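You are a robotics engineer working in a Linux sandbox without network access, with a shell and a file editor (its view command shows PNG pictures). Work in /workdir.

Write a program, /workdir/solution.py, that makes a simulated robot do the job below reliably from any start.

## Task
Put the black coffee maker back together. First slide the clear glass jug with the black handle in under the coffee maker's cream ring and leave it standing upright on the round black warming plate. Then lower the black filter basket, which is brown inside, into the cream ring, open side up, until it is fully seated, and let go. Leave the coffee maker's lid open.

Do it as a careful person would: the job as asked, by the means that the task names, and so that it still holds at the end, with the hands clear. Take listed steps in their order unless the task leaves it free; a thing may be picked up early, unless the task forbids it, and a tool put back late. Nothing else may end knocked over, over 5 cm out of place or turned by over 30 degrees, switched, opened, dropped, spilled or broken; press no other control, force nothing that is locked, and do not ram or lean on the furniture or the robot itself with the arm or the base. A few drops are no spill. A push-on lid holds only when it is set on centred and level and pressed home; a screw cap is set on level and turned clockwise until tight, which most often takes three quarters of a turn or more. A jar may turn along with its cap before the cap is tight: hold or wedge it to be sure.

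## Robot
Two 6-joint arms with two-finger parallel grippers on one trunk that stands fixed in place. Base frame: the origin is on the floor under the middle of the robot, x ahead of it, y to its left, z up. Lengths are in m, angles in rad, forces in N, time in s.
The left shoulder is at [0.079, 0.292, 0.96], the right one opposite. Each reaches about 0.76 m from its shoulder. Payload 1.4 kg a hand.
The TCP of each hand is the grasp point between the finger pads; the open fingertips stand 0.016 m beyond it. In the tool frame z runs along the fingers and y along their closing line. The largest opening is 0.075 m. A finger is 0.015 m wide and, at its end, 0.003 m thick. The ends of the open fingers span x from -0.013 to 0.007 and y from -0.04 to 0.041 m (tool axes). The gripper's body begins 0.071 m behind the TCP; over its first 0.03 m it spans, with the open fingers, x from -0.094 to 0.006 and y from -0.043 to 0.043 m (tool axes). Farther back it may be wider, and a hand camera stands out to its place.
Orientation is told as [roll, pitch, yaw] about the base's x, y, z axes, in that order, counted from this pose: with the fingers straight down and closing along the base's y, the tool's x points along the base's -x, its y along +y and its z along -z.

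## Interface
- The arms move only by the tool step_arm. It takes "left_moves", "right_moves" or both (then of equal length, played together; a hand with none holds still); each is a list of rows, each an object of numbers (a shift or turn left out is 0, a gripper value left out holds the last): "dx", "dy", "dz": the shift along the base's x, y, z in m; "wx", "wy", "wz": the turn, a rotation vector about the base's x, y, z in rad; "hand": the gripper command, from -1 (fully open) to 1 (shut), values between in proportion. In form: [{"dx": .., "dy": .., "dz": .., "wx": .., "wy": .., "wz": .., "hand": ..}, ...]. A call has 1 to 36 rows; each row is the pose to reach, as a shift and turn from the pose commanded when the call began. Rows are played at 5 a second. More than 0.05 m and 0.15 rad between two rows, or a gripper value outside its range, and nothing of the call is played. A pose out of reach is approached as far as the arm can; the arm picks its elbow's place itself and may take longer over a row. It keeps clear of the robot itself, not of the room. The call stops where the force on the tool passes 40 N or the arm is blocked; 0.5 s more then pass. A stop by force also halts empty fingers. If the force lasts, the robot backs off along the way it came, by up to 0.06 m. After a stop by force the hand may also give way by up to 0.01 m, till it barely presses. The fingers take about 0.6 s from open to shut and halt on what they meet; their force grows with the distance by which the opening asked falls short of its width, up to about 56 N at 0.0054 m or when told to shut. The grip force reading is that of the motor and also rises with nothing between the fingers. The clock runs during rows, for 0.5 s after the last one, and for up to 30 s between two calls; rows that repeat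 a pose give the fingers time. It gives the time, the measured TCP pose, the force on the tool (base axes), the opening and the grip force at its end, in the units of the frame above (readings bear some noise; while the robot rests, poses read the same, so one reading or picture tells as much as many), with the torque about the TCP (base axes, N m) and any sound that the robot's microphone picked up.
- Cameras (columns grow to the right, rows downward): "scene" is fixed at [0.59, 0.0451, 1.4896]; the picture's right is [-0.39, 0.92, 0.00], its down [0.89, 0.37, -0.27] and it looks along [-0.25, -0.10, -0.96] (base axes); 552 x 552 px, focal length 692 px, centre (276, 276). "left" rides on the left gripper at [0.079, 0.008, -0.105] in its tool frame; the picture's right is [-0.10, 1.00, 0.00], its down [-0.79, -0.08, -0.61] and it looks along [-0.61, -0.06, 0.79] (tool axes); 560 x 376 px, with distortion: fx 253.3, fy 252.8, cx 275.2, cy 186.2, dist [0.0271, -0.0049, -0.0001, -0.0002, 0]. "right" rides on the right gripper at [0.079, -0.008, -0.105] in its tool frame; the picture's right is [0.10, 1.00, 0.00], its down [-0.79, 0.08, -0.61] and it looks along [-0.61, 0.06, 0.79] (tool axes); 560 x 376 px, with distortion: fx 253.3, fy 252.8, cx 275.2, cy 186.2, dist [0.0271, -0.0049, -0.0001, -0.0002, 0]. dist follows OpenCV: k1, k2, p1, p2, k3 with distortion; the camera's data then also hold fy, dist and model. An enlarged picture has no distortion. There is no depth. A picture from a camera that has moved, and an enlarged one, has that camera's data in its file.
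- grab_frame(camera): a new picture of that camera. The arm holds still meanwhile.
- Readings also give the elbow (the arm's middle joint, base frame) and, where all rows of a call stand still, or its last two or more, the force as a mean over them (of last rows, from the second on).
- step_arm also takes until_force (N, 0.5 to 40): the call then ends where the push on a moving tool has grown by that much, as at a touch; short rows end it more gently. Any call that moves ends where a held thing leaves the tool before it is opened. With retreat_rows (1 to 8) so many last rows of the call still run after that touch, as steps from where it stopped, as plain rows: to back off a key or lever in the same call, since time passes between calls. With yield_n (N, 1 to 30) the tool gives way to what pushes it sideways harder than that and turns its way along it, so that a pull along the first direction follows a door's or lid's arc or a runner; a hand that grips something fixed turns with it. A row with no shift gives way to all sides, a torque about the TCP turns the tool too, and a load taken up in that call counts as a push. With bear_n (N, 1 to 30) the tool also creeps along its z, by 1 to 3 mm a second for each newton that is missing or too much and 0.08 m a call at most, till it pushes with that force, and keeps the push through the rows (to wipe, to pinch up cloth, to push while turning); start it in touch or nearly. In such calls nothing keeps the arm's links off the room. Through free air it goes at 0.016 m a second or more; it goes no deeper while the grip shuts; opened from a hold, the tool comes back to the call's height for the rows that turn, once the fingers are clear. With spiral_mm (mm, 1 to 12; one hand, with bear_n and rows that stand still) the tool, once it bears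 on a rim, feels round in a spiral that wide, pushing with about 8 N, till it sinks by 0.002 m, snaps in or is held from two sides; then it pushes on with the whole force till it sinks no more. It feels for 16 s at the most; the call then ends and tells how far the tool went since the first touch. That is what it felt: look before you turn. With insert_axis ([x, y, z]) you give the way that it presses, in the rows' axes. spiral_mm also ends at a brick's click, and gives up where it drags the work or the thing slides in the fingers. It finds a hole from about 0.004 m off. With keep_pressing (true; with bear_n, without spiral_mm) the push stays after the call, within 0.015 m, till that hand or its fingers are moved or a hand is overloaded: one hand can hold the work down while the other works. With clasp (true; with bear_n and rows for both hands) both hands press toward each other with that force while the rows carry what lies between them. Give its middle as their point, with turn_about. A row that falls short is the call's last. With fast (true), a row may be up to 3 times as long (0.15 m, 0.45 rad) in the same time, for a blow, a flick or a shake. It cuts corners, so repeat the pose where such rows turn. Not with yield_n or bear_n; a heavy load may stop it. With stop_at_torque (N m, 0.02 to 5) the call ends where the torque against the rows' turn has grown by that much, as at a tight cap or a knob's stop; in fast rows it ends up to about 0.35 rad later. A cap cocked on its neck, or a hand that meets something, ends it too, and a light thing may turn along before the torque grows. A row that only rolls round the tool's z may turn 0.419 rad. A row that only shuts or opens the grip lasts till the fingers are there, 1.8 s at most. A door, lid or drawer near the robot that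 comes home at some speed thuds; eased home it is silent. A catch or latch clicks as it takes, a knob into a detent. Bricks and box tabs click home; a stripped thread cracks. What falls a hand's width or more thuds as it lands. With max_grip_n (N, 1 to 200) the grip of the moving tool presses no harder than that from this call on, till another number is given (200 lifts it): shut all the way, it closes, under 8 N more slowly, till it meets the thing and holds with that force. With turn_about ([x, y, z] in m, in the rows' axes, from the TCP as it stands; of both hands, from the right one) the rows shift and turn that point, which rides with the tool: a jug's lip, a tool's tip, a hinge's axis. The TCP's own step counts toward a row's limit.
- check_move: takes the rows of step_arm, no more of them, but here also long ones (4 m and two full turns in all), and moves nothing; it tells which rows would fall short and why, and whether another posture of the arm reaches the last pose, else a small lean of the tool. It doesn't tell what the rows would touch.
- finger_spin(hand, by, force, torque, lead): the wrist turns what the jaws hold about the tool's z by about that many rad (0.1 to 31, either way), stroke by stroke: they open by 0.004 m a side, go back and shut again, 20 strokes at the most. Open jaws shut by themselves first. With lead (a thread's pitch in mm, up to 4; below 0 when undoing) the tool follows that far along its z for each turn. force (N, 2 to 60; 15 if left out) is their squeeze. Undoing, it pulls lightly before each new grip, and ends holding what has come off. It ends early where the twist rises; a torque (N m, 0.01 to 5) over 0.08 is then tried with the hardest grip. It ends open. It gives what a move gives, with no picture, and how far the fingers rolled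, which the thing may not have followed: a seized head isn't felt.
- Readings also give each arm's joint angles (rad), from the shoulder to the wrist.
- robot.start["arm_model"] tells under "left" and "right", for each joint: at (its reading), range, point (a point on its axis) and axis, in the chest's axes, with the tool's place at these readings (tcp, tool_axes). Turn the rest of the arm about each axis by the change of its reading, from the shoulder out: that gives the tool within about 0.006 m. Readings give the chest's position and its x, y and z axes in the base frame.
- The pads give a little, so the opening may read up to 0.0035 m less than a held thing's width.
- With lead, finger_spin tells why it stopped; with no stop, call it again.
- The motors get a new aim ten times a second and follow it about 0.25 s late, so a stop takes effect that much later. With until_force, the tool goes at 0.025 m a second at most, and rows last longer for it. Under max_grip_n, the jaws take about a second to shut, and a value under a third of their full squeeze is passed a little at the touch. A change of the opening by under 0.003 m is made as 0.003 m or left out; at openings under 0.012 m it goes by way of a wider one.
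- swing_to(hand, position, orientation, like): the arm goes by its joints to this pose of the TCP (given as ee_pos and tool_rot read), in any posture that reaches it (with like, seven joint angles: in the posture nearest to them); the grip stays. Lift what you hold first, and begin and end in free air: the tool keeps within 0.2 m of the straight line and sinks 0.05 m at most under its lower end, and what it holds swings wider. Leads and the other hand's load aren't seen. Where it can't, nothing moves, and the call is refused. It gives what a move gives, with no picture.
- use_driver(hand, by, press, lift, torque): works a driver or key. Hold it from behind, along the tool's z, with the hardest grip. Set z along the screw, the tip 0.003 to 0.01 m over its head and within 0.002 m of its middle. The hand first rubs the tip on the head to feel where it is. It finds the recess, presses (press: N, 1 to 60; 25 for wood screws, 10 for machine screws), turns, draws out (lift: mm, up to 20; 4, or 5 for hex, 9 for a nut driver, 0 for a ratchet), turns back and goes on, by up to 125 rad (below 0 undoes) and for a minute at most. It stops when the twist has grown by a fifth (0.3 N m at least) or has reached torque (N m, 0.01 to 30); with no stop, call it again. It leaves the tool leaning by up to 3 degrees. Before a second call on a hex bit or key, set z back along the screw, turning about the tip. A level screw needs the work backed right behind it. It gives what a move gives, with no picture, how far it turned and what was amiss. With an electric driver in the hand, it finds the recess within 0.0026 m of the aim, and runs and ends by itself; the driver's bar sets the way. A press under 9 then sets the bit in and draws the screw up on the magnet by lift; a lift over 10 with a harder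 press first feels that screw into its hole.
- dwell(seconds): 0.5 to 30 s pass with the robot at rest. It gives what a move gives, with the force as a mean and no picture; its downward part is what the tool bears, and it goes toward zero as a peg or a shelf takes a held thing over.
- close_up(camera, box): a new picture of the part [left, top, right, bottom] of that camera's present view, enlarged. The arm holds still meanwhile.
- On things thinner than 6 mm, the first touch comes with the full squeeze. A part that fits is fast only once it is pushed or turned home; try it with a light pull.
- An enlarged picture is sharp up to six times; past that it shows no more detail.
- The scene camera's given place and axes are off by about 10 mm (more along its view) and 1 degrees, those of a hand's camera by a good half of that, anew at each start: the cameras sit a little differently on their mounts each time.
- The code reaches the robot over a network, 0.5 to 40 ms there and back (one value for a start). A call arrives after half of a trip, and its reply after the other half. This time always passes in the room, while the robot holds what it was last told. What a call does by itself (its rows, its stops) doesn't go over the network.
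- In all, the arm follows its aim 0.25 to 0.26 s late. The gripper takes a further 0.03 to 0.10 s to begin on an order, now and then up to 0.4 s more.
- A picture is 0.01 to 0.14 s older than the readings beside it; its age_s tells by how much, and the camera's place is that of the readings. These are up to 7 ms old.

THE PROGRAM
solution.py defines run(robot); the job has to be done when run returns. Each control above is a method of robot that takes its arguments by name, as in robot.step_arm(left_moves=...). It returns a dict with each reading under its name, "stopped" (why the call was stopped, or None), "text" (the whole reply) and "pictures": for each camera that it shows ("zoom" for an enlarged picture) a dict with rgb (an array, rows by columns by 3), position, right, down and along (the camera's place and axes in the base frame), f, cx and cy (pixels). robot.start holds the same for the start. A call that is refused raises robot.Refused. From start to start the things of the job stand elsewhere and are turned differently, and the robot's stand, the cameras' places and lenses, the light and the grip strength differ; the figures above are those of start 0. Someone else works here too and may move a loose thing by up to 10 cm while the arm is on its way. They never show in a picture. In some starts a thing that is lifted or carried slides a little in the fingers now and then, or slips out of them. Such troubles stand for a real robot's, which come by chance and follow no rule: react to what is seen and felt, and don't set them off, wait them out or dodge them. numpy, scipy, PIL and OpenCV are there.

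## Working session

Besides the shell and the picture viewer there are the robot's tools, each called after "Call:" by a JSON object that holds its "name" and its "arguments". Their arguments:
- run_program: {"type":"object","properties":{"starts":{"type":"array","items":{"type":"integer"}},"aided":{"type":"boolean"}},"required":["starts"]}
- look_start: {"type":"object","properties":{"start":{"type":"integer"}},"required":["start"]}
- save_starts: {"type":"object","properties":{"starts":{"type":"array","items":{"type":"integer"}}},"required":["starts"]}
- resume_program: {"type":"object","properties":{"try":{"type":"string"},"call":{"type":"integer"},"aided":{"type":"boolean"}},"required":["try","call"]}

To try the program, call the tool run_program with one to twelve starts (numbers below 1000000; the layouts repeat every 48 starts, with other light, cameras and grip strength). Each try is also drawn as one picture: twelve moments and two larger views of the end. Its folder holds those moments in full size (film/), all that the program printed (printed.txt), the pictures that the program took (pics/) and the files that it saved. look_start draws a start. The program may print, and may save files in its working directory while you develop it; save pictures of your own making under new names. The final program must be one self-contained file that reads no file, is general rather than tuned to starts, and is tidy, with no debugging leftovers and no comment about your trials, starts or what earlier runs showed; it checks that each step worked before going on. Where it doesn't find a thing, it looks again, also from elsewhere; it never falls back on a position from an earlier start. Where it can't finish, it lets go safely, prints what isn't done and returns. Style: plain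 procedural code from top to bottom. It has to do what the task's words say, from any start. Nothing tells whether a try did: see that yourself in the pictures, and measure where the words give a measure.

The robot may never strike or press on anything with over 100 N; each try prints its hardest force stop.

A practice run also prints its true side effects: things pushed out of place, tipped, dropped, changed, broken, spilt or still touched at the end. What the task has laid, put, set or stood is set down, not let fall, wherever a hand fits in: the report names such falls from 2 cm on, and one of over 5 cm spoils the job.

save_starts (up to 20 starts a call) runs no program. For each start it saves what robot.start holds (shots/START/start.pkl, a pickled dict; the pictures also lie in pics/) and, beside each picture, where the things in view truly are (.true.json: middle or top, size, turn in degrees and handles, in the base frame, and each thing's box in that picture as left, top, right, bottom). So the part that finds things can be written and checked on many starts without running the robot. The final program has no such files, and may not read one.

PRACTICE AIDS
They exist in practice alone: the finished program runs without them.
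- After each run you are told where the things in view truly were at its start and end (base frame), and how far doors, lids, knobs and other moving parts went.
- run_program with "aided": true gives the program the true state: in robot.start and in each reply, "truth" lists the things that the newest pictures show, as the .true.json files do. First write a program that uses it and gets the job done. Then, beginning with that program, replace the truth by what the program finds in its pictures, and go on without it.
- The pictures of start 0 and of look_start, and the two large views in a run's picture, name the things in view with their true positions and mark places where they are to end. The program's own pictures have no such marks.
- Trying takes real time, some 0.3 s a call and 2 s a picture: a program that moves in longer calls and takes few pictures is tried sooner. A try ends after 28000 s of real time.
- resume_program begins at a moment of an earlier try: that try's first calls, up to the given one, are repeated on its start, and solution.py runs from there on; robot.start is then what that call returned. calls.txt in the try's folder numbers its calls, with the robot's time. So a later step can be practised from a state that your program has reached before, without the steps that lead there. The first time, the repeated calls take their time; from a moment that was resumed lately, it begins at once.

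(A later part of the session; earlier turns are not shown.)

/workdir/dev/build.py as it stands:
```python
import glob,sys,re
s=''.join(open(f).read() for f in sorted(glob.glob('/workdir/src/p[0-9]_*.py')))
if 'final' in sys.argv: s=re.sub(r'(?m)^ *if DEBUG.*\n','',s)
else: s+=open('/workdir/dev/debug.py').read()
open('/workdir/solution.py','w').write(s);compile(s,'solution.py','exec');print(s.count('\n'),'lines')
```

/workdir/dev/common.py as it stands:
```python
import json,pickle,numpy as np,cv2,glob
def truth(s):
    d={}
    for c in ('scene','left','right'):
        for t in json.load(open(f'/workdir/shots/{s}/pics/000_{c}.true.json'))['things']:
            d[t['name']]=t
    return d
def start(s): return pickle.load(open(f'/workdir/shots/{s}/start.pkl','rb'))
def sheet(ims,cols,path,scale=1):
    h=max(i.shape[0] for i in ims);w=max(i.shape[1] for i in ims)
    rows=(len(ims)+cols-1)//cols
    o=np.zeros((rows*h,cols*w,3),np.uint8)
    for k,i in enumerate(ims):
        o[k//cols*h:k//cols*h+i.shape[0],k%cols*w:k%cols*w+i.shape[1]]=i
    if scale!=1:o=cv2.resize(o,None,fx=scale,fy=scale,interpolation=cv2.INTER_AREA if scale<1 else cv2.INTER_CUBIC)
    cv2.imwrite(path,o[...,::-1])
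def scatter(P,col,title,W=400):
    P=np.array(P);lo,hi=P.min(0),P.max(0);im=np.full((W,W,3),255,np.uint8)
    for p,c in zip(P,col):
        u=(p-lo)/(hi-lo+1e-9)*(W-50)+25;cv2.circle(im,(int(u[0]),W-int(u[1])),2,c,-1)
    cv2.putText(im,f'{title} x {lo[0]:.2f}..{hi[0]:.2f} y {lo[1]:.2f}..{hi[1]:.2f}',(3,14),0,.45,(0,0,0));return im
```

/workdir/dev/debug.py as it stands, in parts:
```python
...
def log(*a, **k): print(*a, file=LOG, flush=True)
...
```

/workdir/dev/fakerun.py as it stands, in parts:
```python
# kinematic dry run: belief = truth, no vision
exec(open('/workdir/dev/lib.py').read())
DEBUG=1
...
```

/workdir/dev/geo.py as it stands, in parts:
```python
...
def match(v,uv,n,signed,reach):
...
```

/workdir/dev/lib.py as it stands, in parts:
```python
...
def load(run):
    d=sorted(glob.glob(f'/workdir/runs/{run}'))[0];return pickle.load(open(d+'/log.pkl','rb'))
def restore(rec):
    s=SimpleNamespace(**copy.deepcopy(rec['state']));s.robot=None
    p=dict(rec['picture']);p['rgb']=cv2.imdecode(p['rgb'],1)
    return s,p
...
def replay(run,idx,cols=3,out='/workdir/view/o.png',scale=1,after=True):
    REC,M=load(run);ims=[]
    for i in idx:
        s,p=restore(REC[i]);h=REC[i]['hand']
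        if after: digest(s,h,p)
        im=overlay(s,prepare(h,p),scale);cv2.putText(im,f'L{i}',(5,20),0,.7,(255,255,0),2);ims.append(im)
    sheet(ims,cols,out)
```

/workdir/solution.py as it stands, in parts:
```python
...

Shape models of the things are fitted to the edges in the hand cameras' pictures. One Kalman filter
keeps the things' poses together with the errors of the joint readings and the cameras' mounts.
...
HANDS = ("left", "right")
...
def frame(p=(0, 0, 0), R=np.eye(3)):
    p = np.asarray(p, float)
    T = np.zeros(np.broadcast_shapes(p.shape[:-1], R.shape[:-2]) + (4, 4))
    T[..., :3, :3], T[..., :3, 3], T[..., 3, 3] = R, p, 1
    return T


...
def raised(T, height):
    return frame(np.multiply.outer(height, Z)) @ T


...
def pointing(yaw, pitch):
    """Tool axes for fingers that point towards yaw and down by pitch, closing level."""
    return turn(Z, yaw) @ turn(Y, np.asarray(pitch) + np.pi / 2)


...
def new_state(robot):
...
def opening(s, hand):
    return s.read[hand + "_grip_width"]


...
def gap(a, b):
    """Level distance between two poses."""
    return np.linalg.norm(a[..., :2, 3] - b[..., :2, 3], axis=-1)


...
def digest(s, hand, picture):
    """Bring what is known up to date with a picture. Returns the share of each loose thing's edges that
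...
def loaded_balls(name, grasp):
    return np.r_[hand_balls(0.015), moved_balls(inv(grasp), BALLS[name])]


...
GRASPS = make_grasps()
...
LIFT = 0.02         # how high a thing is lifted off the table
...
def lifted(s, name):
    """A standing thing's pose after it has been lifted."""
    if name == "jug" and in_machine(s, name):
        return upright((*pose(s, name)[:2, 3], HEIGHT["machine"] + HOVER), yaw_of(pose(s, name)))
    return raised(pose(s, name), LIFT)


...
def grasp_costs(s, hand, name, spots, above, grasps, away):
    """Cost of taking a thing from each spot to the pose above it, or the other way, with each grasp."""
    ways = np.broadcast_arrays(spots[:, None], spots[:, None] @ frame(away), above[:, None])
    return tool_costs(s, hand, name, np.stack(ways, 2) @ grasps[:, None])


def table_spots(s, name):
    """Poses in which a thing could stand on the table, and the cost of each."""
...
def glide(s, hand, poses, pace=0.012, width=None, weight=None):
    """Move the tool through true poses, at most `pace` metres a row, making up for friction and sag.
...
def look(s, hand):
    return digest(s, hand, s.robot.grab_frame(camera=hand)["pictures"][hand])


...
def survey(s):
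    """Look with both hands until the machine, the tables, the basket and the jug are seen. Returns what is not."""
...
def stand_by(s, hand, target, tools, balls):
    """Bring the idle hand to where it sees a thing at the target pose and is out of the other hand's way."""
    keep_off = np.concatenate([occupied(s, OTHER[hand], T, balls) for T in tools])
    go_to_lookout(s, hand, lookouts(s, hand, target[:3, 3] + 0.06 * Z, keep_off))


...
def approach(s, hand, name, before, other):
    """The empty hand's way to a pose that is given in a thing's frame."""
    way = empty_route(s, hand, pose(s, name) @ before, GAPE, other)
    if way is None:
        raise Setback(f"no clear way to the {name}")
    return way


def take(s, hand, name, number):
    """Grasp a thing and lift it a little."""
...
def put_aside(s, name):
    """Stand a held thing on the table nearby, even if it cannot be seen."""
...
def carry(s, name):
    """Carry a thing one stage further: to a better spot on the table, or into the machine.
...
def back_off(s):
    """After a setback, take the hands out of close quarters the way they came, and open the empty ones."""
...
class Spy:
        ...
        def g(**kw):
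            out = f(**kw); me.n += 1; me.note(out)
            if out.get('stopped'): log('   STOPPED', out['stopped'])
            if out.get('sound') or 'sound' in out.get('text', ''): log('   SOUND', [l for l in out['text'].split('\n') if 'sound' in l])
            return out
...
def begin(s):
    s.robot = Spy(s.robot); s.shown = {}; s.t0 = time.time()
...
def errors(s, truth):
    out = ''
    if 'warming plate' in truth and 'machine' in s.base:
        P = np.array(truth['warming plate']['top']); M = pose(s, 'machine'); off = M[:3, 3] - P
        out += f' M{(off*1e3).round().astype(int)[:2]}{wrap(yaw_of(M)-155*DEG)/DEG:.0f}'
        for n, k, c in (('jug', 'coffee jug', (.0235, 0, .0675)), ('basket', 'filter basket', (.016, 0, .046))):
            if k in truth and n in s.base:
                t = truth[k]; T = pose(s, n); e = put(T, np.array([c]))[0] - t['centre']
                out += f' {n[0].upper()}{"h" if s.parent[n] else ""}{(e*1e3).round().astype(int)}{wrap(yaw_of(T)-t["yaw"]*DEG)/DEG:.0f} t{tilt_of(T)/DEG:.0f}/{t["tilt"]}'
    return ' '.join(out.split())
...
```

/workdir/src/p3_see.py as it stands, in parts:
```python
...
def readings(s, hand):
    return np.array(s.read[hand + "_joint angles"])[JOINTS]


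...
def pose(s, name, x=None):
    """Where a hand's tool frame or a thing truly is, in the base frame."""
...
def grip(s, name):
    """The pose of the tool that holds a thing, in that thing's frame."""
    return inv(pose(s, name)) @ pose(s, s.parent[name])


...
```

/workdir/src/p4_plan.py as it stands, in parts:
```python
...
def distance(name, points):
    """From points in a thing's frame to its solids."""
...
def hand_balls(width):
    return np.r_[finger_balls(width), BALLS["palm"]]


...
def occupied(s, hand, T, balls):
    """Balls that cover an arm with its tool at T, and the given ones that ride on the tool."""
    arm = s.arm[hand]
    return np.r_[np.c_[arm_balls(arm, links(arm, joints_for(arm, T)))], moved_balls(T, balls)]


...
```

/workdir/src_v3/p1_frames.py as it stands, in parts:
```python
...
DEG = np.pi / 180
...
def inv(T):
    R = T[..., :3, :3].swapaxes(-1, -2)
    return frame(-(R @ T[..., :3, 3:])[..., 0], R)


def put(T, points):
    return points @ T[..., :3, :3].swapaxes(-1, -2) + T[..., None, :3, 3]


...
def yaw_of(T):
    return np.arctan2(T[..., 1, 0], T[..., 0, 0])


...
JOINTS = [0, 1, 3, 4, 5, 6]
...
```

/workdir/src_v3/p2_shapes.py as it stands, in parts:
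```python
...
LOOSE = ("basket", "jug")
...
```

```bash
cd /workdir && awk '/PLAN/{n++} n>=2' runs/021_start22/log.txt | awk '/Jh/{f=1} f' | head -120 | cut -c1-140
```

```text
L14 c27 r F0.78/303/26 b- j0.88/217/31 M[3 1]1 Jh[ 6 -1 0]1 t1/0 B[3 1 0]0 t0/0
L15 c28 l F0.28/-46/14 b- j0.83/118/32 M[3 1]1 Jh[ 6 -1 1]1 t1/0 B[3 2 0]0 t0/0
  m l8 [ 0 -2  4] 0.8 F [ 2 -2 -6] w 0.0148 
L16 c30 l F- b- j0.80/114/27 M[3 1]1 Jh[10 -2 4]1 t1/1 B[3 2 0]0 t0/0
  m l9 [-1  2 -1] 0.3 F [ 0 -3 -7] w 0.0148 
L17 c32 l F- b- j0.83/122/25 M[3 1]1 Jh[ 6 -4 3]1 t0/0 B[3 2 0]0 t0/0
  m l8 [1 1 1] 0.4 F [ 0 -1 -5] w 0.0146 
L18 c34 l F0.87/94/57 b- j0.79/110/3 M[3 1]0 Jh[ 5 -8 4]2 t1/5 B[3 2 0]0 t0/0
  m l8 [-1  0  2] 0.3 F [1 0 1] w 0.0146 
L19 c36 l F0.72/89/53 b0.89/61/0 j0.74/92/1 M[3 1]-0 Jh[ 3 -8 3]2 t2/5 B[2 2 0]0 t0/0
  m l9 [ 2 -1  2] 1.5 F [1 0 0] w 0.0146 
  m r16 [3 0 2] 0.4 F [-4 -3  2] w 0.075 
L20 c39 r F0.78/258/38 b- j0.85/173/-7 M[3 1]0 Jh[-2 -1 -2]18 t9/8 B[2 2 0]0 t0/0
L21 c40 l F0.73/179/35 b- j0.71/63/-6 M[3 1]1 Jh[-3 -4 0]18 t9/9 B[3 2 0]0 t0/0
Setback: the jug cannot be set down as it is held now
  m r12 [-1  0 -3] 0.3 F [ 4  3 -2] w 0.075 
L22 c42 r F0.78/255/51 b0.90/138/15 j0.77/170/-30 M[3 1]1 Jh[-3 -5 1]18 t9/9 B[ 4 -1 0]0 t0/0
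L23 c43 l F0.73/167/32 b- j0.77/92/-2 M[3 1]1 Jh[-1 -3 1]11 t10/9 B[ 4 -1 1]0 t0/0
PLAN jug 0.8 left #0 az0 p20 home
  m r14 [1 0 3] 0.7 F [-2 -3  1] w 0.075 
  m l10 [1 0 0] 0.7 F [-1 -2 -5] w 0.0146 
  m r7 [2 1 2] 0.5 F [-4 -2  2] w 0.075 
L24 c47 r F0.76/242/29 b- j0.76/147/1 M[3 1]1 Jh[-2 0 -7]16 t39/42 B[ 4 -1 1]0 t0/0
L25 c48 l F0.78/184/127 b- j0.64/34/-24 M[3 1]1 Jh[-3 1 -6]16 t39/42 B[ 4 -1 1]0 t0/0
Setback: the jug cannot be set down as it is held now
  m r12 [ 0  1 -5] 0.2 F [ 2  2 -2] w 0.075 
L26 c50 r F0.80/320/44 b0.93/144/15 j0.77/155/-3 M[3 1]1 Jh[-3 2 -6]16 t41/42 B[4 0 1]0 t0/0
L27 c51 l F0.79/188/129 b- j0.65/35/-17 M[3 1]1 Jh[-3 2 -5]16 t41/42 B[4 0 1]0 t0/0
PLAN jug inf left #0 az0 p20 home
  m r13 [2 0 3] 0.7 F [2 0 0] w 0.075 
  m l8 [-4 -2  2] 1.0 F [-1  2 -2] w 0.0143 
L28 c54 l F0.69/69/62 b- j0.55/10/-11 M[3 1]0 Jh[-2 -2 -4]16 t42/47 B[4 0 1]0 t0/0
  m l9 [-2  0 -1] 0.4 F [ 1  0 -6] w 0.0143 
L29 c56 l F- b- j0.46/-8/-13 M[3 1]0 Jh[ 3 -5 -2]19 t45/53 B[4 0 1]0 t0/0
  m l9 [ 3 -1  3] 1.0 F [ 0  0 -7] w 0.0143 
L30 c58 l F- b- j0.51/2/-11 M[3 1]0 Jh[ 5 -6 0]19 t47/56 B[4 0 1]0 t0/0
  m l10 [ 3 -3  7] 1.2 F [0 1 2] w 0.0143 
L31 c60 l F- b- j0.51/2/-10 M[3 1]0 Jh[ 7 -7 3]17 t48/57 B[4 0 1]0 t0/0
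  m l10 [ 1 -1  4] 0.4 F [-2  5  2] w 0.0143 
  m l20 [ 10 -24  35] 6.9 F [0 0 4] w 0.0143 
Setback: the left arm fell 0.043 m short
  m r11 [0 1 1] 0.4 F [-5 -3  0] w 0.075 
L32 c64 r F0.88/342/49 b0.97/104/16 j0.73/60/2 M[3 1]1 Jh[ 5 -4 -5]14 t49/53 B[4 0 1]1 t0/0
L33 c65 l F- b- j0.53/7/-23 M[3 1]1 Jh[ 5 -4 -5]14 t49/53 B[4 0 1]1 t0/0
PLAN jug inf left #0 az0 p20 home
  m r10 [3 0 3] 0.9 F [4 0 0] w 0.075 
  m l7 [ -5  15 -24] 4.9 F [-1  4  4] w 0.0143 
  m l20 [  8 -20  29] 6.9 F [0 0 7] w 0.0143 
  m l20 [ -1   6 -21] 2.8 F [ 1 -2  4] w 0.0141 
L34 c70 l F0.39/-25/0 b- j0.68/48/23 M[3 1]1 Jh[ -4 9 -19]-3 t3/4 B[4 0 1]1 t0/0
  m l5 [ -5  19 -18] 3.5 F [ 2  0 -2] w 0.0141 
  m l4 [-11  15 -17] 4.1 F [0 2 0] w 0.0141 
  m l4 [ -8  10 -16] 3.8 F [-2  1 -4] w 0.0141 
  m l8 [-5  5 -9] 2.2 F [-1  0  0] w 0.0141 
  m l4 [ -5   6 -10] 2.3 F [ 1  0 -2] w 0.0141 
  m l8 [1 0 2] 0.5 F [ 1 -1 -4] w 0.0441 
L35 c78 l F- b0.93/79/0 j0.74/71/6 M[2 2]0 J[-1 3 0]-0 t0/0 B[3 1 0]1 t0/0
L36 c79 r F0.80/364/40 b0.91/103/11 j0.83/203/42 M[2 1]0 J[4 0 0]0 t0/0 B[3 0 0]1 t0/0
  m r10 [-4  0  0] 0.3 F [-2 -1  2] w 0.075 
L37 c81 r F0.77/287/66 b0.98/124/14 j0.83/129/44 M[2 2]0 J[4 0 0]1 t0/0 B[3 0 0]1 t0/0
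  m l20 [-2 -3  2] 0.5 F [-6  2  2] w 0.075 
L38 c83 l F0.80/416/85 b0.86/164/13 j0.85/151/49 M[2 2]0 J[ 4 -1 0]0 t0/0 B[4 1 0]0 t0/0
PLAN jug 0.7 left #2 az0 p25 home
  m r11 [-1  1  1] 0.5 F [1 1 0] w 0.075 
L39 c85 r F0.80/413/43 b0.91/103/0 j0.81/177/21 M[2 2]0 J[4 0 1]1 t0/0 B[3 1 1]0 t0/0
  m l14 [ 1 -2  3] 0.1 F [0 1 2] w 0.0441 
L40 c87 l F0.86/85/65 b0.92/145/4 j0.76/120/-11 M[2 2]0 J[ 7 -1 1]-3 t0/0 B[2 1 1]0 t0/0
  m l7 [ 1 -1  1] 0.5 F [-1  1  3] w 0.0441 
L41 c89 l F- b0.99/103/0 j0.81/96/5 M[2 2]0 J[ 5 -1 1]0 t0/0 B[2 2 1]0 t0/0
  m l3 [-1 -1 -2] 0.3 F [1 0 0] w 0.0441 
  m l8 [ 0  1 -1] 0.4 F [-1  0  4] w 0.0441 
L42 c92 l F0.55/12/0 b- j0.79/95/3 M[2 2]0 J[ 7 -4 1]1 t0/0 B[2 2 1]0 t0/0
  m l2 [1 0 1] 0.3 F [1 1 1] w 0.0441 
  m l8 [-2  1 -1] 0.2 F [ 1 -1 -8] w 0.0146 
L43 c96 r F0.82/401/45 b0.95/77/0 j0.84/172/7 M[2 2]0 Jh[ 4 -1 1]1 t0/1 B[3 1 1]1 t0/0
L44 c97 l F0.54/8/0 b- j0.78/101/32 M[2 2]0 Jh[ 5 -2 1]2 t1/1 B[3 1 1]1 t0/0
  m l2 [ 3 -4  7] 1.1 F [0 0 1] w 0.0146 
  m l2 [ 3 -4  6] 1.4 F [-1  0  2] w 0.0144 
  m l8 [-5  5 -8] 1.4 F [ 0  0 -7] w 0.0144 
L45 c101 l F- b- j0.82/95/19 M[2 2]0 Jh[ 5 -2 1]1 t17/18 B[3 1 1]1 t0/0
Setback: the jug has slid in the fingers
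  m r13 [0 2 2] 0.4 F [1 0 0] w 0.075 
L46 c103 r F0.82/310/57 b0.99/95/14 j0.82/120/14 M[2 2]0 Jh[ 3 -2 1]0 t18/19 B[3 1 0]1 t0/0
L47 c104 l F- b- j0.78/85/20 M[2 2]0 Jh[ 4 -1 1]1 t18/19 B[3 1 0]1 t0/0
PLAN jug inf left #0 az0 p20 home
  m r9 [2 0 0] 0.4 F [3 1 0] w 0.075 
  m l5 [-1 -1  0] 0.5 F [-1  0  2] w 0.0144 
  m l19 [ 8 -8 12] 3.3 F [0 1 2] w 0.0144 
L48 c108 l F0.52/4/0 b- j0.79/108/10 M[2 2]0 Jh[ 2 -3 0]0 t4/6 B[3 1 0]1 t0/0
  m l5 [ 6 -3  5] 1.0 F [ 0 -2  5] w 0.0144 
  m l2 [ 5 -4  5] 1.1 F [ 3 -1  8] w 0.0144 
  m l2 [ 4 -4  5] 1.0 F [ 3 -1  8] w 0.0144 
  m l5 [  7 -10   9] 1.9 F [ 5 -1 15] w 0.0144 
  m l5 [ 5 -9  8] 1.9 F [ 7 -1 20] w 0.0144 
  m l8 [ 1 -2 -1] 0.4 F [ 0  1 -3] w 0.0445 
L49 c116 l F0.65/37/0 b0.81/58/0 j0.78/111/9 M[1 2]0 J[ 2 -3 1]1 t0/0 B[3 1 0]0 t0/0
L50 c117 r F0.80/484/45 b0.90/107/8 j0.84/199/37 M[1 2]0 J[2 0 1]1 t0/0 B[1 0 0]2 t0/0
  m r12 [-1  0  0] 0.6 F [ 0 -2  0] w 0.075 
L51 c119 r F0.84/358/49 b0.89/124/15 j0.89/69/15 M[1 2]0 J[1 0 1]-1 t0/0 B[2 1 0]1 t0/0
  m l20 [ 2 -2  3] 0.4 F [-2  0  2] w 0.075 
L52 c121 l F0.79/416/77 b0.84/157/13 j0.82/117/32 M[1 2]1 J[2 1 1]0 t0/0 B[3 2 0]0 t0/0
PLAN jug 1.1 left #4 az0 p30 home
  m r20 [-2 -1 -1] 0.7 F [ 2 -1 -1] w 0.075 
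L53 c123 r F0.80/315/108 b0.84/114/0 j0.79/151/5 M[1 2]0 J[3 1 0]0 t0/0 B[2 1 0]0 t0/0
  m l15 [2 0 0] 0.5 F [0 1 3] w 0.0441 
L54 c125 l F0.73/25/0 b0.95/176/0 j0.85/180/22 M[1 2]0 J[ 2 -1 1]1 t0/0 B[2 1 0]0 t0/0
  m l7 [ 1 -2  1] 0.3 F [1 1 1] w 0.0441 
L55 c127 l F0.66/11/0 b0.94/108/0 j0.84/106/18 M[1 2]0 J[ 2 -1 1]1 t0/0 B[1 2 1]-0 t0/0
  m l8 [ 1 -3  0] 0.5 F [0 1 3] w 0.0441 
L56 c129 l F0.67/36/0 b- j0.89/123/28 M[1 2]0 J[ 1 -5 1]1 t0/0 B[1 2 1]-0 t0/0
  m l8 [ 3 -1  0] 0.7 F [-1  0 -9] w 0.0144 
L57 c132 r F0.84/342/105 b0.91/111/0 j0.83/159/2 M[1 2]0 Jh[4 2 1]-0 t0/0 B[3 2 1]0 t0/0
L58 c133 l F0.75/43/0 b- j0.79/100/21 M[1 2]0 Jh[ 3 -1 2]0 t1/0 B[3 1 1]0 t0/0
   STOPPED stopped in row 8 (left hand): the held thing left the tool; the commanded pose is now the measured one
Setback: stopped in row 8 (left hand): the held thing left the tool; the commanded pose is now the measured one
  m l7 [-2  1 -1] 0.2 F [ 0  0 -3] w 0.0445 
  m r16 [-1 -1 -2] 0.5 F [-3 -2  1] w 0.075 
L59 c138 r F0.83/285/57 b0.97/155/14 j0.20/-70/-3 M[1 1]0 J[-199 -195 500]-36 t0/90 B[2 0 1]0 t0/0
  m l22 [0 0 1] 0.2 F [-4  0  3] w 0.075 
L60 c140 l F0.80/454/90 b0.88/174/13 j- M[1 1]-0 J[-199 -195 500]-36 t0/90 B[2 2 1]0 t0/0
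```

```bash
cd /workdir && cat > /tmp/t.py <<'E'
exec(open('/workdir/dev/lib.py').read())
import re
for run in '021_start22 021_start71 021_start5'.split():
    REC,M=load(run);L=open(f'/workdir/runs/{run}/log.txt').read().split('\n')
    for k,l in enumerate(L):
        if 'STOPPED' in l and 'left the tool' in l:
            i=max(int(re.match(r'L(\d+)',x).group(1)) for x in L[:k] if re.match(r'L\d',x))
            m=sum(x.startswith('  m ') for x in L[:k])
            s,_=restore(REC[i])
            if not any(s.parent.get(n) for n in LOOSE): print(run,'during the lift',L[k][:40]);continue
            name=[n for n in LOOSE if s.parent.get(n)][0];h=s.parent[name];g=grip(s,name);tb=pose(s,'table')[:3,3];T0=pose(s,name)
            s.read[h+'_joint angles']=np.zeros(7);s.read[h+'_joint angles'][JOINTS]=M[m][2]
            T=pose(s,h)@inv(g)
            print(run,name,s.grasp_number,'from',((T0[:3,3]-tb)*1e3).round(),'at',((T[:3,3]-tb)*1e3-[0,0,50]).round(),'r',round(np.hypot(*(T[:2,3]-tb[:2]))*1e3),'basket',((pose(s,'basket')[:2,3]-tb[:2])*1e3).round(),L[k][10:30])
REC,M=load('021_start31')
for i in (33,34,35,36):
    s,p=restore(REC[i]);tb=pose(s,'table')[:3,3];B=occupied(s,'left',pose(s,'left'),hand_balls(.015))
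    d=distance('basket',put(inv(pose(s,'basket')),B[:,:3]))-B[:,3]
    print(i,'jug',((pose(s,'jug')[:3,3]-tb)*1e3).round(),round(yaw_of(pose(s,'jug'))/DEG),'basket',((pose(s,'basket')[:3,3]-tb)*1e3).round(),round(yaw_of(pose(s,'basket'))/DEG),'gap',(d.min()*1e3).round(),d.argmin(),len(d))
import os;print(os.listdir('/workdir/runs/021_start31/film'))
replay('021_start31',[32,34,39,40,42,45],3,after=False)
E
python /tmp/t.py
```

```text
021_start22 jug 4 from [-77.  -7.  19.] at [-143.   65.   55.] r 157 basket [37. 84.]  stopped in row 8 (l
021_start71 jug 4 from [ 46. -77.  18.] at [ 58. -95. 116.] r 111 basket [13. 85.]  stopped in row 5 (l
021_start71 jug 8 from [ 16. -96.  17.] at [ 18. -90.  35.] r 92 basket [12. 84.]  stopped in row 4 (r
021_start5 jug 8 from [-10. -66.  16.] at [ 12. -99.  38.] r 100 basket [34. 65.]  stopped in row 10 (
33 jug [-21. 112. 133.] 125 basket [-45.  94.   0.] -133 gap 123.0 30 32
34 jug [  6.   6. 119.] 130 basket [-45.  94.   0.] -133 gap 71.0 30 32
35 jug [ 12. -97.  18.] 136 basket [-45.  94.   0.] -133 gap 6.0 31 32
36 jug [ -6. -89.  -0.] 134 basket [-45.  94.   0.] -133 gap 32.0 30 32
['03_89s.png', '10_571s.png', '05_155s.png', '11_688s.png', '07_268s.png', '02_64s.png', '08_344s.png', '09_432s.png', '00_0s.png', '06_207s.png', '04_119s.png', '01_32s.png']
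```

View /workdir/view/o.png

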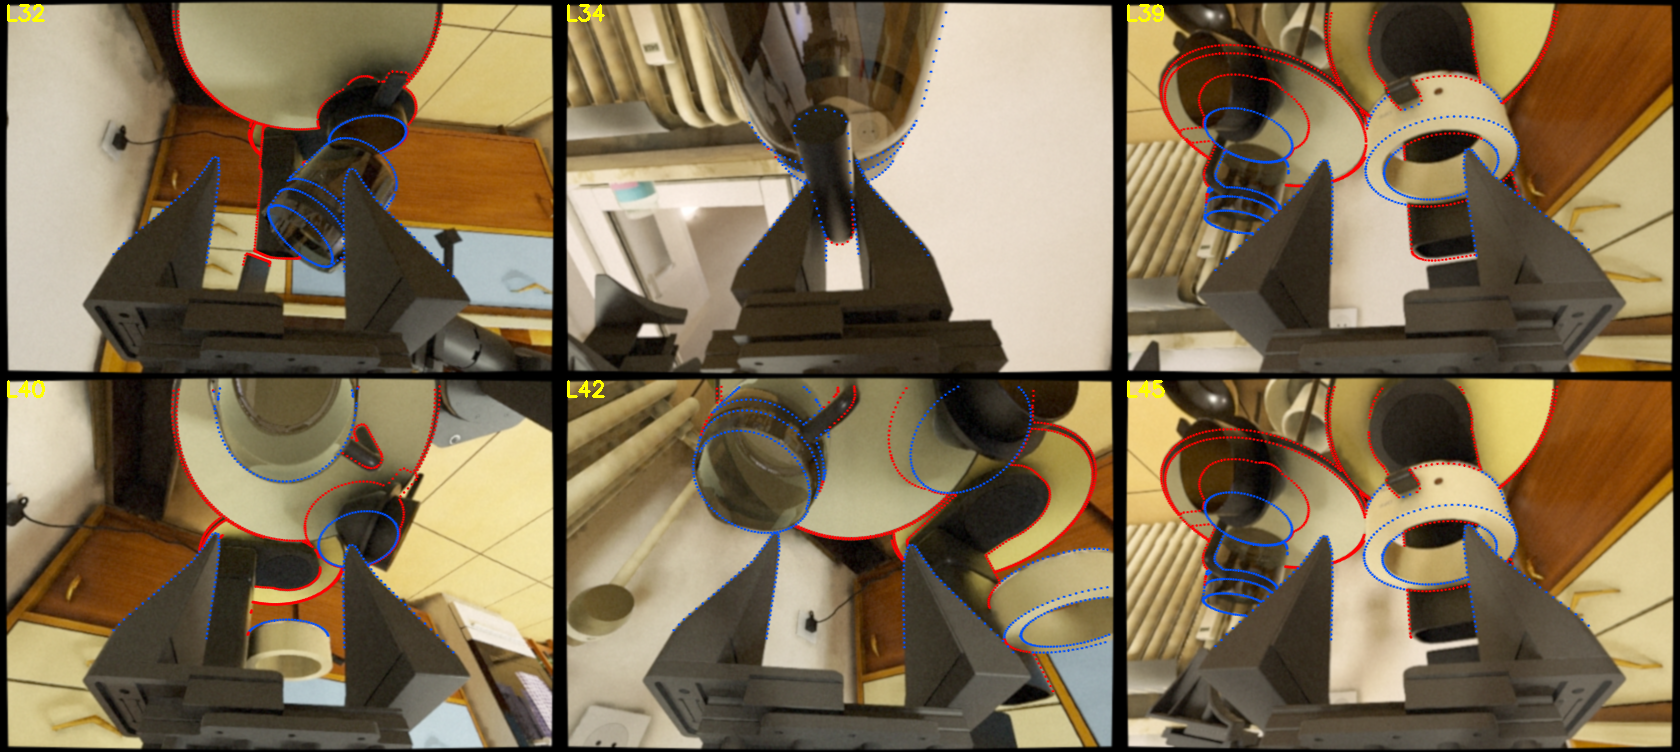

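```bash
cd /workdir && cp solution.py /tmp/solution_keep.py && python dev/build.py && cat >> solution.py <<'E'

VAR = [(0.092, 0.085, 27), (0.079, 0.078, 27), (0.079, 0.064, 32)]
def job(robot):
    G = GRASPS['jug']
    for k, (x, z, p) in enumerate(VAR):
        G[0][k] = frame((x, 0, z), pointing(np.pi, p * DEG)); G[1][k] = 0.04 * X + 0.015 * Z
    s = new_state(robot); begin(s)
    for hand in HANDS: digest(s, hand, robot.start["pictures"][hand])
    n = 0
    for it in range(16):
        try:
            back_off(s)
            if survey(s): break
            if s.parent['jug']: put_aside(s, 'jug'); continue
            if n == 6: break
            k = n % 3; hand = 'left'
            c = grasp_costs(s, hand, 'jug', pose(s, 'jug')[None], lifted(s, 'jug')[None], G[0][k:k+1], G[1][k:k+1])[0, 0]
            tb = pose(s, 'table')
            if not np.isfinite(c) or gap(pose(s, 'jug'), tb) > .1:
                spots, cost = table_spots(s, 'jug')
                cost = cost + grasp_costs(s, hand, 'jug', spots, raised(spots, .07), G[0][:3], G[1][:3]).sum(1)
                best = None
                for h in HANDS:
                    t = grasp_costs(s, h, 'jug', pose(s, 'jug')[None], lifted(s, 'jug')[None], G[0], G[1])[0] + G[2] + s.tried['jug', h]
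                    o = np.argsort(cost)[:12]
                    tot = t + grasp_costs(s, h, 'jug', spots[o], raised(spots[o], LIFT), G[0], G[1]) + cost[o][:, None]
                    a, b = np.unravel_index(tot.argmin(), tot.shape)
                    if best is None or tot.min() < best[0]: best = (tot.min(), h, b, spots[o][a])
                global plan
                plan = lambda s, name: best
                carry(s, 'jug'); continue
            n += 1
            T = pose(s, 'jug'); g = G[0][k]
            stand_by(s, 'right', T, [raised(T, h) @ g for h in (0, .1)] + list(approach(s, hand, 'jug', frame(G[1][k]) @ g, None)[::3]), loaded_balls('jug', g))
            take(s, hand, 'jug', k)
            tool = pose(s, hand); out = []
            for j in range(6):
                glide(s, hand, [raised(tool, .1), raised(tool, .045)], .02)
                look(s, 'right'); q = grip(s, 'jug')
                out.append(f"{TRUTH['coffee jug']['tilt']}/{(q[2,3]-g[2,3])*1e3:.0f}")
                if TRUTH['coffee jug']['tilt'] > 20: break
            print('variant', k, 'w', opening(s, hand), *out)
            put_aside(s, 'jug')
        except (Setback, robot.Refused) as why:
            print('Setback', n, str(why)[:60]); log('Setback', why)
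E
```

```text
1488 lines
```

Call:
{"name": "run_program", "arguments": {"starts": [22,20,27,24], "aided": true}}

```text
start 22: the program ran to its end; ended at 387 s after 242 calls; force stops 0; side effects: coffee jug tipped; picture: runs/022_start22/film.png
truly, at the start (base frame, m): coffee jug middle [0.353, -0.186, 0.547], turned 132.0 degrees; warming plate top [0.521, 0.132, 0.449], turned -115.0 degrees; filter basket middle [0.465, -0.062, 0.526], turned -46.0 degrees; basket holder top [0.521, 0.132, 0.603], turned -115.0 degrees; coffee maker switch middle [0.443, 0.168, 0.639], turned to 0.0 degrees (shut 0.0, open 50.0); coffee maker lid middle [0.678, 0.059, 0.819], turned to 100.0 degrees (shut 0.0, open 100.0); radiator valve middle [0.548, -0.393, 0.668], turned to 0.0 degrees (shut 0.0, open 250.0); coffee maker middle [0.557, 0.115, 0.561], turned -115.0 degrees; high side table middle [0.417, -0.134, 0.239], turned -135.0 degrees
truly, at the end (base frame, m): coffee jug middle [0.394, -0.085, 0.55], turned 25.0 degrees; warming plate top [0.521, 0.132, 0.449], turned -115.0 degrees; filter basket middle [0.494, -0.046, 0.526], turned -38.0 degrees; basket holder top [0.521, 0.132, 0.603], turned -115.0 degrees; coffee maker switch middle [0.443, 0.168, 0.639], turned to 0.0 degrees (shut 0.0, open 50.0); radiator valve middle [0.548, -0.393, 0.668], turned to 0.0 degrees (shut 0.0, open 250.0); high side table middle [0.417, -0.134, 0.239], turned -135.0 degrees; coffee maker middle [0.557, 0.115, 0.561], turned -115.0 degrees; coffee maker lid middle [0.678, 0.059, 0.819], turned to 100.0 degrees (shut 0.0, open 100.0); low side table middle [0.559, 0.134, 0.209], turned -135.0 degrees
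truly, parts that move: coffee maker switch turns from 0 (shut) to 50 (open) degrees: 0 at the start, 0 to 0 on the way, 0 at the end; coffee maker lid turns from 0 (shut) to 100 (open) degrees: 100 at the start, 100 to 100 on the way, 100 at the end; radiator valve turns from 0 (shut) to 250 (open) degrees: 0 at the start, 0 to 0 on the way, 0 at the end
Setback 1 the jug is not where it was
variant 1 w 0.0137 1/1 1/2 0/1 1/1 0/1 0/1
variant 2 w 0.0125 4/-2 4/-2 7/-2 7/-2 7/-1 7/-1
variant 0 w 0.0144 1/-1 1/-1 1/-1 1/-1 1/-1 1/-1
Setback 5 stopped in row 8 (left hand): the held thing left the tool; 
real 834 cpu 85

start 20: the program ran to its end; ended at 476 s after 302 calls; force stops 0; side effects: none; picture: runs/022_start20/film.png
truly, at the start (base frame, m): coffee jug middle [0.401, -0.124, 0.547], turned -117.0 degrees; warming plate top [0.591, 0.203, 0.449], turned -115.0 degrees; filter basket middle [0.519, 0.021, 0.526], turned 138.0 degrees; basket holder top [0.591, 0.203, 0.603], turned -115.0 degrees; coffee maker switch middle [0.514, 0.239, 0.639], turned to 0.0 degrees (shut 0.0, open 50.0); radiator valve middle [0.619, -0.322, 0.668], turned to 0.0 degrees (shut 0.0, open 250.0); high side table middle [0.488, -0.064, 0.239], turned -135.0 degrees; coffee maker lid middle [0.748, 0.13, 0.819], turned to 100.0 degrees (shut 0.0, open 100.0)
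truly, at the end (base frame, m): coffee jug middle [0.437, -0.087, 0.547], turned 119.0 degrees; warming plate top [0.591, 0.203, 0.449], turned -115.0 degrees; filter basket middle [0.526, 0.046, 0.526], turned 109.0 degrees; coffee maker switch middle [0.514, 0.239, 0.639], turned to 0.0 degrees (shut 0.0, open 50.0); radiator valve middle [0.619, -0.322, 0.668], turned to 0.0 degrees (shut 0.0, open 250.0); high side table middle [0.488, -0.064, 0.239], turned -135.0 degrees; coffee maker middle [0.628, 0.186, 0.561], turned -115.0 degrees; coffee maker lid middle [0.748, 0.13, 0.819], turned to 100.0 degrees (shut 0.0, open 100.0); low side table middle [0.629, 0.205, 0.209], turned -135.0 degrees
truly, parts that move: coffee maker switch turns from 0 (shut) to 50 (open) degrees: 0 at the start, 0 to 0 on the way, 0 at the end; radiator valve turns from 0 (shut) to 250 (open) degrees: 0 at the start, 0 to 0 on the way, 0 at the end; coffee maker lid turns from 0 (shut) to 100 (open) degrees: 100 at the start, 100 to 100 on the way, 100 at the end
variant 0 w 0.0143 1/-1 1/-1 1/0 1/-1 1/-1 1/-1
variant 1 w 0.0138 1/1 1/1 1/1 1/1 1/1 1/1
variant 2 w 0.0122 2/-2 2/-2 2/-1 4/-2 4/-1 4/-0
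variant 0 w 0.0143 0/-2 8/-2 9/-0 9/-1 9/-1 10/-2
variant 1 w 0.0151 39/-4
Setback 5 stopped in row 7 (left hand): the held thing left the tool; 
variant 2 w 0.0122 2/-3 2/-3 2/-2 2/-2 2/-2 2/-2
real 1169 cpu 97

start 27: the program ran to its end; ended at 406 s after 227 calls; force stops 0; side effects: none; picture: runs/022_start27/film.png
truly, at the start (base frame, m): coffee jug middle [0.457, -0.165, 0.547], turned -135.0 degrees; warming plate top [0.591, 0.203, 0.449], turned -115.0 degrees; filter basket middle [0.564, -0.029, 0.526], turned 139.0 degrees; basket holder top [0.591, 0.203, 0.603], turned -115.0 degrees; coffee maker switch middle [0.514, 0.239, 0.639], turned to 0.0 degrees (shut 0.0, open 50.0); radiator valve middle [0.619, -0.322, 0.668], turned to 0.0 degrees (shut 0.0, open 250.0); coffee maker lid middle [0.748, 0.13, 0.819], turned to 100.0 degrees (shut 0.0, open 100.0); high side table middle [0.488, -0.064, 0.239], turned -135.0 degrees
truly, at the end (base frame, m): coffee jug middle [0.437, -0.089, 0.547], turned 121.0 degrees; warming plate top [0.591, 0.203, 0.449], turned -115.0 degrees; filter basket middle [0.564, -0.029, 0.526], turned 139.0 degrees; basket holder top [0.591, 0.203, 0.603], turned -115.0 degrees; coffee maker switch middle [0.514, 0.239, 0.639], turned to 0.0 degrees (shut 0.0, open 50.0); radiator valve middle [0.619, -0.322, 0.668], turned to 0.0 degrees (shut 0.0, open 250.0); high side table middle [0.488, -0.064, 0.239], turned -135.0 degrees; coffee maker middle [0.628, 0.186, 0.561], turned -115.0 degrees; coffee maker lid middle [0.748, 0.13, 0.819], turned to 100.0 degrees (shut 0.0, open 100.0); low side table middle [0.629, 0.205, 0.209], turned -135.0 degrees
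truly, parts that move: coffee maker switch turns from 0 (shut) to 50 (open) degrees: 0 at the start, 0 to 0 on the way, 0 at the end; radiator valve turns from 0 (shut) to 250 (open) degrees: 0 at the start, 0 to 0 on the way, 0 at the end; coffee maker lid turns from 0 (shut) to 100 (open) degrees: 100 at the start, 100 to 100 on the way, 100 at the end
Setback 1 the jug is not where it was
Setback 2 stopped in row 5 (left hand): the held thing left the tool; 
variant 2 w 0.0137 3/14 2/14 3/15 2/14 3/15 2/15
variant 0 w 0.0146 0/-3 0/-2 0/-2 1/-2 1/-2 1/-2
variant 1 w 0.0136 1/-2 0/-2 0/0 0/-1 1/-1 1/-1
variant 2 w 0.0123 0/-1 3/-0 3/-1 3/-0 3/1 3/1
real 978 cpu 109

start 24: the program ran to its end; ended at 238 s after 146 calls; force stops 0; side effects: coffee jug tipped; coffee jug is still touched; picture: runs/022_start24/film.png
truly, at the start (base frame, m): coffee jug middle [0.53, -0.17, 0.547], turned 55.0 degrees; warming plate top [0.521, 0.132, 0.449], turned -115.0 degrees; filter basket middle [0.356, -0.077, 0.526], turned -43.0 degrees; basket holder top [0.521, 0.132, 0.603], turned -115.0 degrees; coffee maker switch middle [0.443, 0.168, 0.639], turned to 0.0 degrees (shut 0.0, open 50.0); coffee maker lid middle [0.678, 0.059, 0.819], turned to 100.0 degrees (shut 0.0, open 100.0); radiator valve middle [0.548, -0.393, 0.668], turned to 0.0 degrees (shut 0.0, open 250.0); coffee maker middle [0.557, 0.115, 0.561], turned -115.0 degrees
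truly, at the end (base frame, m): coffee jug middle [0.486, -0.138, 0.579], turned 125.0 degrees; warming plate top [0.521, 0.132, 0.449], turned -115.0 degrees; filter basket middle [0.314, -0.047, 0.526], turned -26.0 degrees; basket holder top [0.521, 0.132, 0.603], turned -115.0 degrees; high side table middle [0.417, -0.134, 0.239], turned -135.0 degrees; radiator valve middle [0.548, -0.393, 0.668], turned to 0.0 degrees (shut 0.0, open 250.0); coffee maker middle [0.557, 0.115, 0.561], turned -115.0 degrees; coffee maker switch middle [0.443, 0.168, 0.639], turned to 0.0 degrees (shut 0.0, open 50.0); coffee maker lid middle [0.678, 0.059, 0.819], turned to 100.0 degrees (shut 0.0, open 100.0); low side table middle [0.559, 0.134, 0.209], turned -135.0 degrees
truly, parts that move: coffee maker switch turns from 0 (shut) to 50 (open) degrees: 0 at the start, 0 to 0 on the way, 0 at the end; coffee maker lid turns from 0 (shut) to 100 (open) degrees: 100 at the start, 100 to 100 on the way, 100 at the end; radiator valve turns from 0 (shut) to 250 (open) degrees: 0 at the start, 0 to 0 on the way, 0 at the end
variant 0 w 0.0144 7/0 7/1 7/1 7/1 7/1 7/1
variant 1 w 0.0137 0/0 0/-1 0/-0 0/1 0/-0 0/1
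Setback 3 the left arm fell 0.058 m short
real 545 cpu 67
```

```bash
cd /workdir; ls; ls runs | tail -30; wc -l src/*.py; cat dev/build.py
```

```text
dev
pics
runs
shots
solution.py
src
src_v1
src_v2
src_v3
start0
view
019_start24
019_start25
019_start26
019_start27
020_start28
020_start29
020_start30
020_start31
020_start32
020_start33
020_start34
020_start35
020_start51
020_start68
020_start70
020_start71
021_start1
021_start19
021_start20
021_start21
021_start22
021_start28
021_start31
021_start5
021_start71
021_start8
022_start20
022_start22
022_start24
022_start27
  148 src/p1_frames.py
  145 src/p2_shapes.py
  442 src/p3_see.py
  322 src/p4_plan.py
  365 src/p5_move.py
 1422 total
import glob,sys,re
s=''.join(open(f).read() for f in sorted(glob.glob('/workdir/src/p[0-9]_*.py')))
if 'final' in sys.argv: s=re.sub(r'(?m)^ *if DEBUG.*\n','',s)
else: s+=open('/workdir/dev/debug.py').read()
open('/workdir/solution.py','w').write(s);compile(s,'solution.py','exec');print(s.count('\n'),'lines')
```

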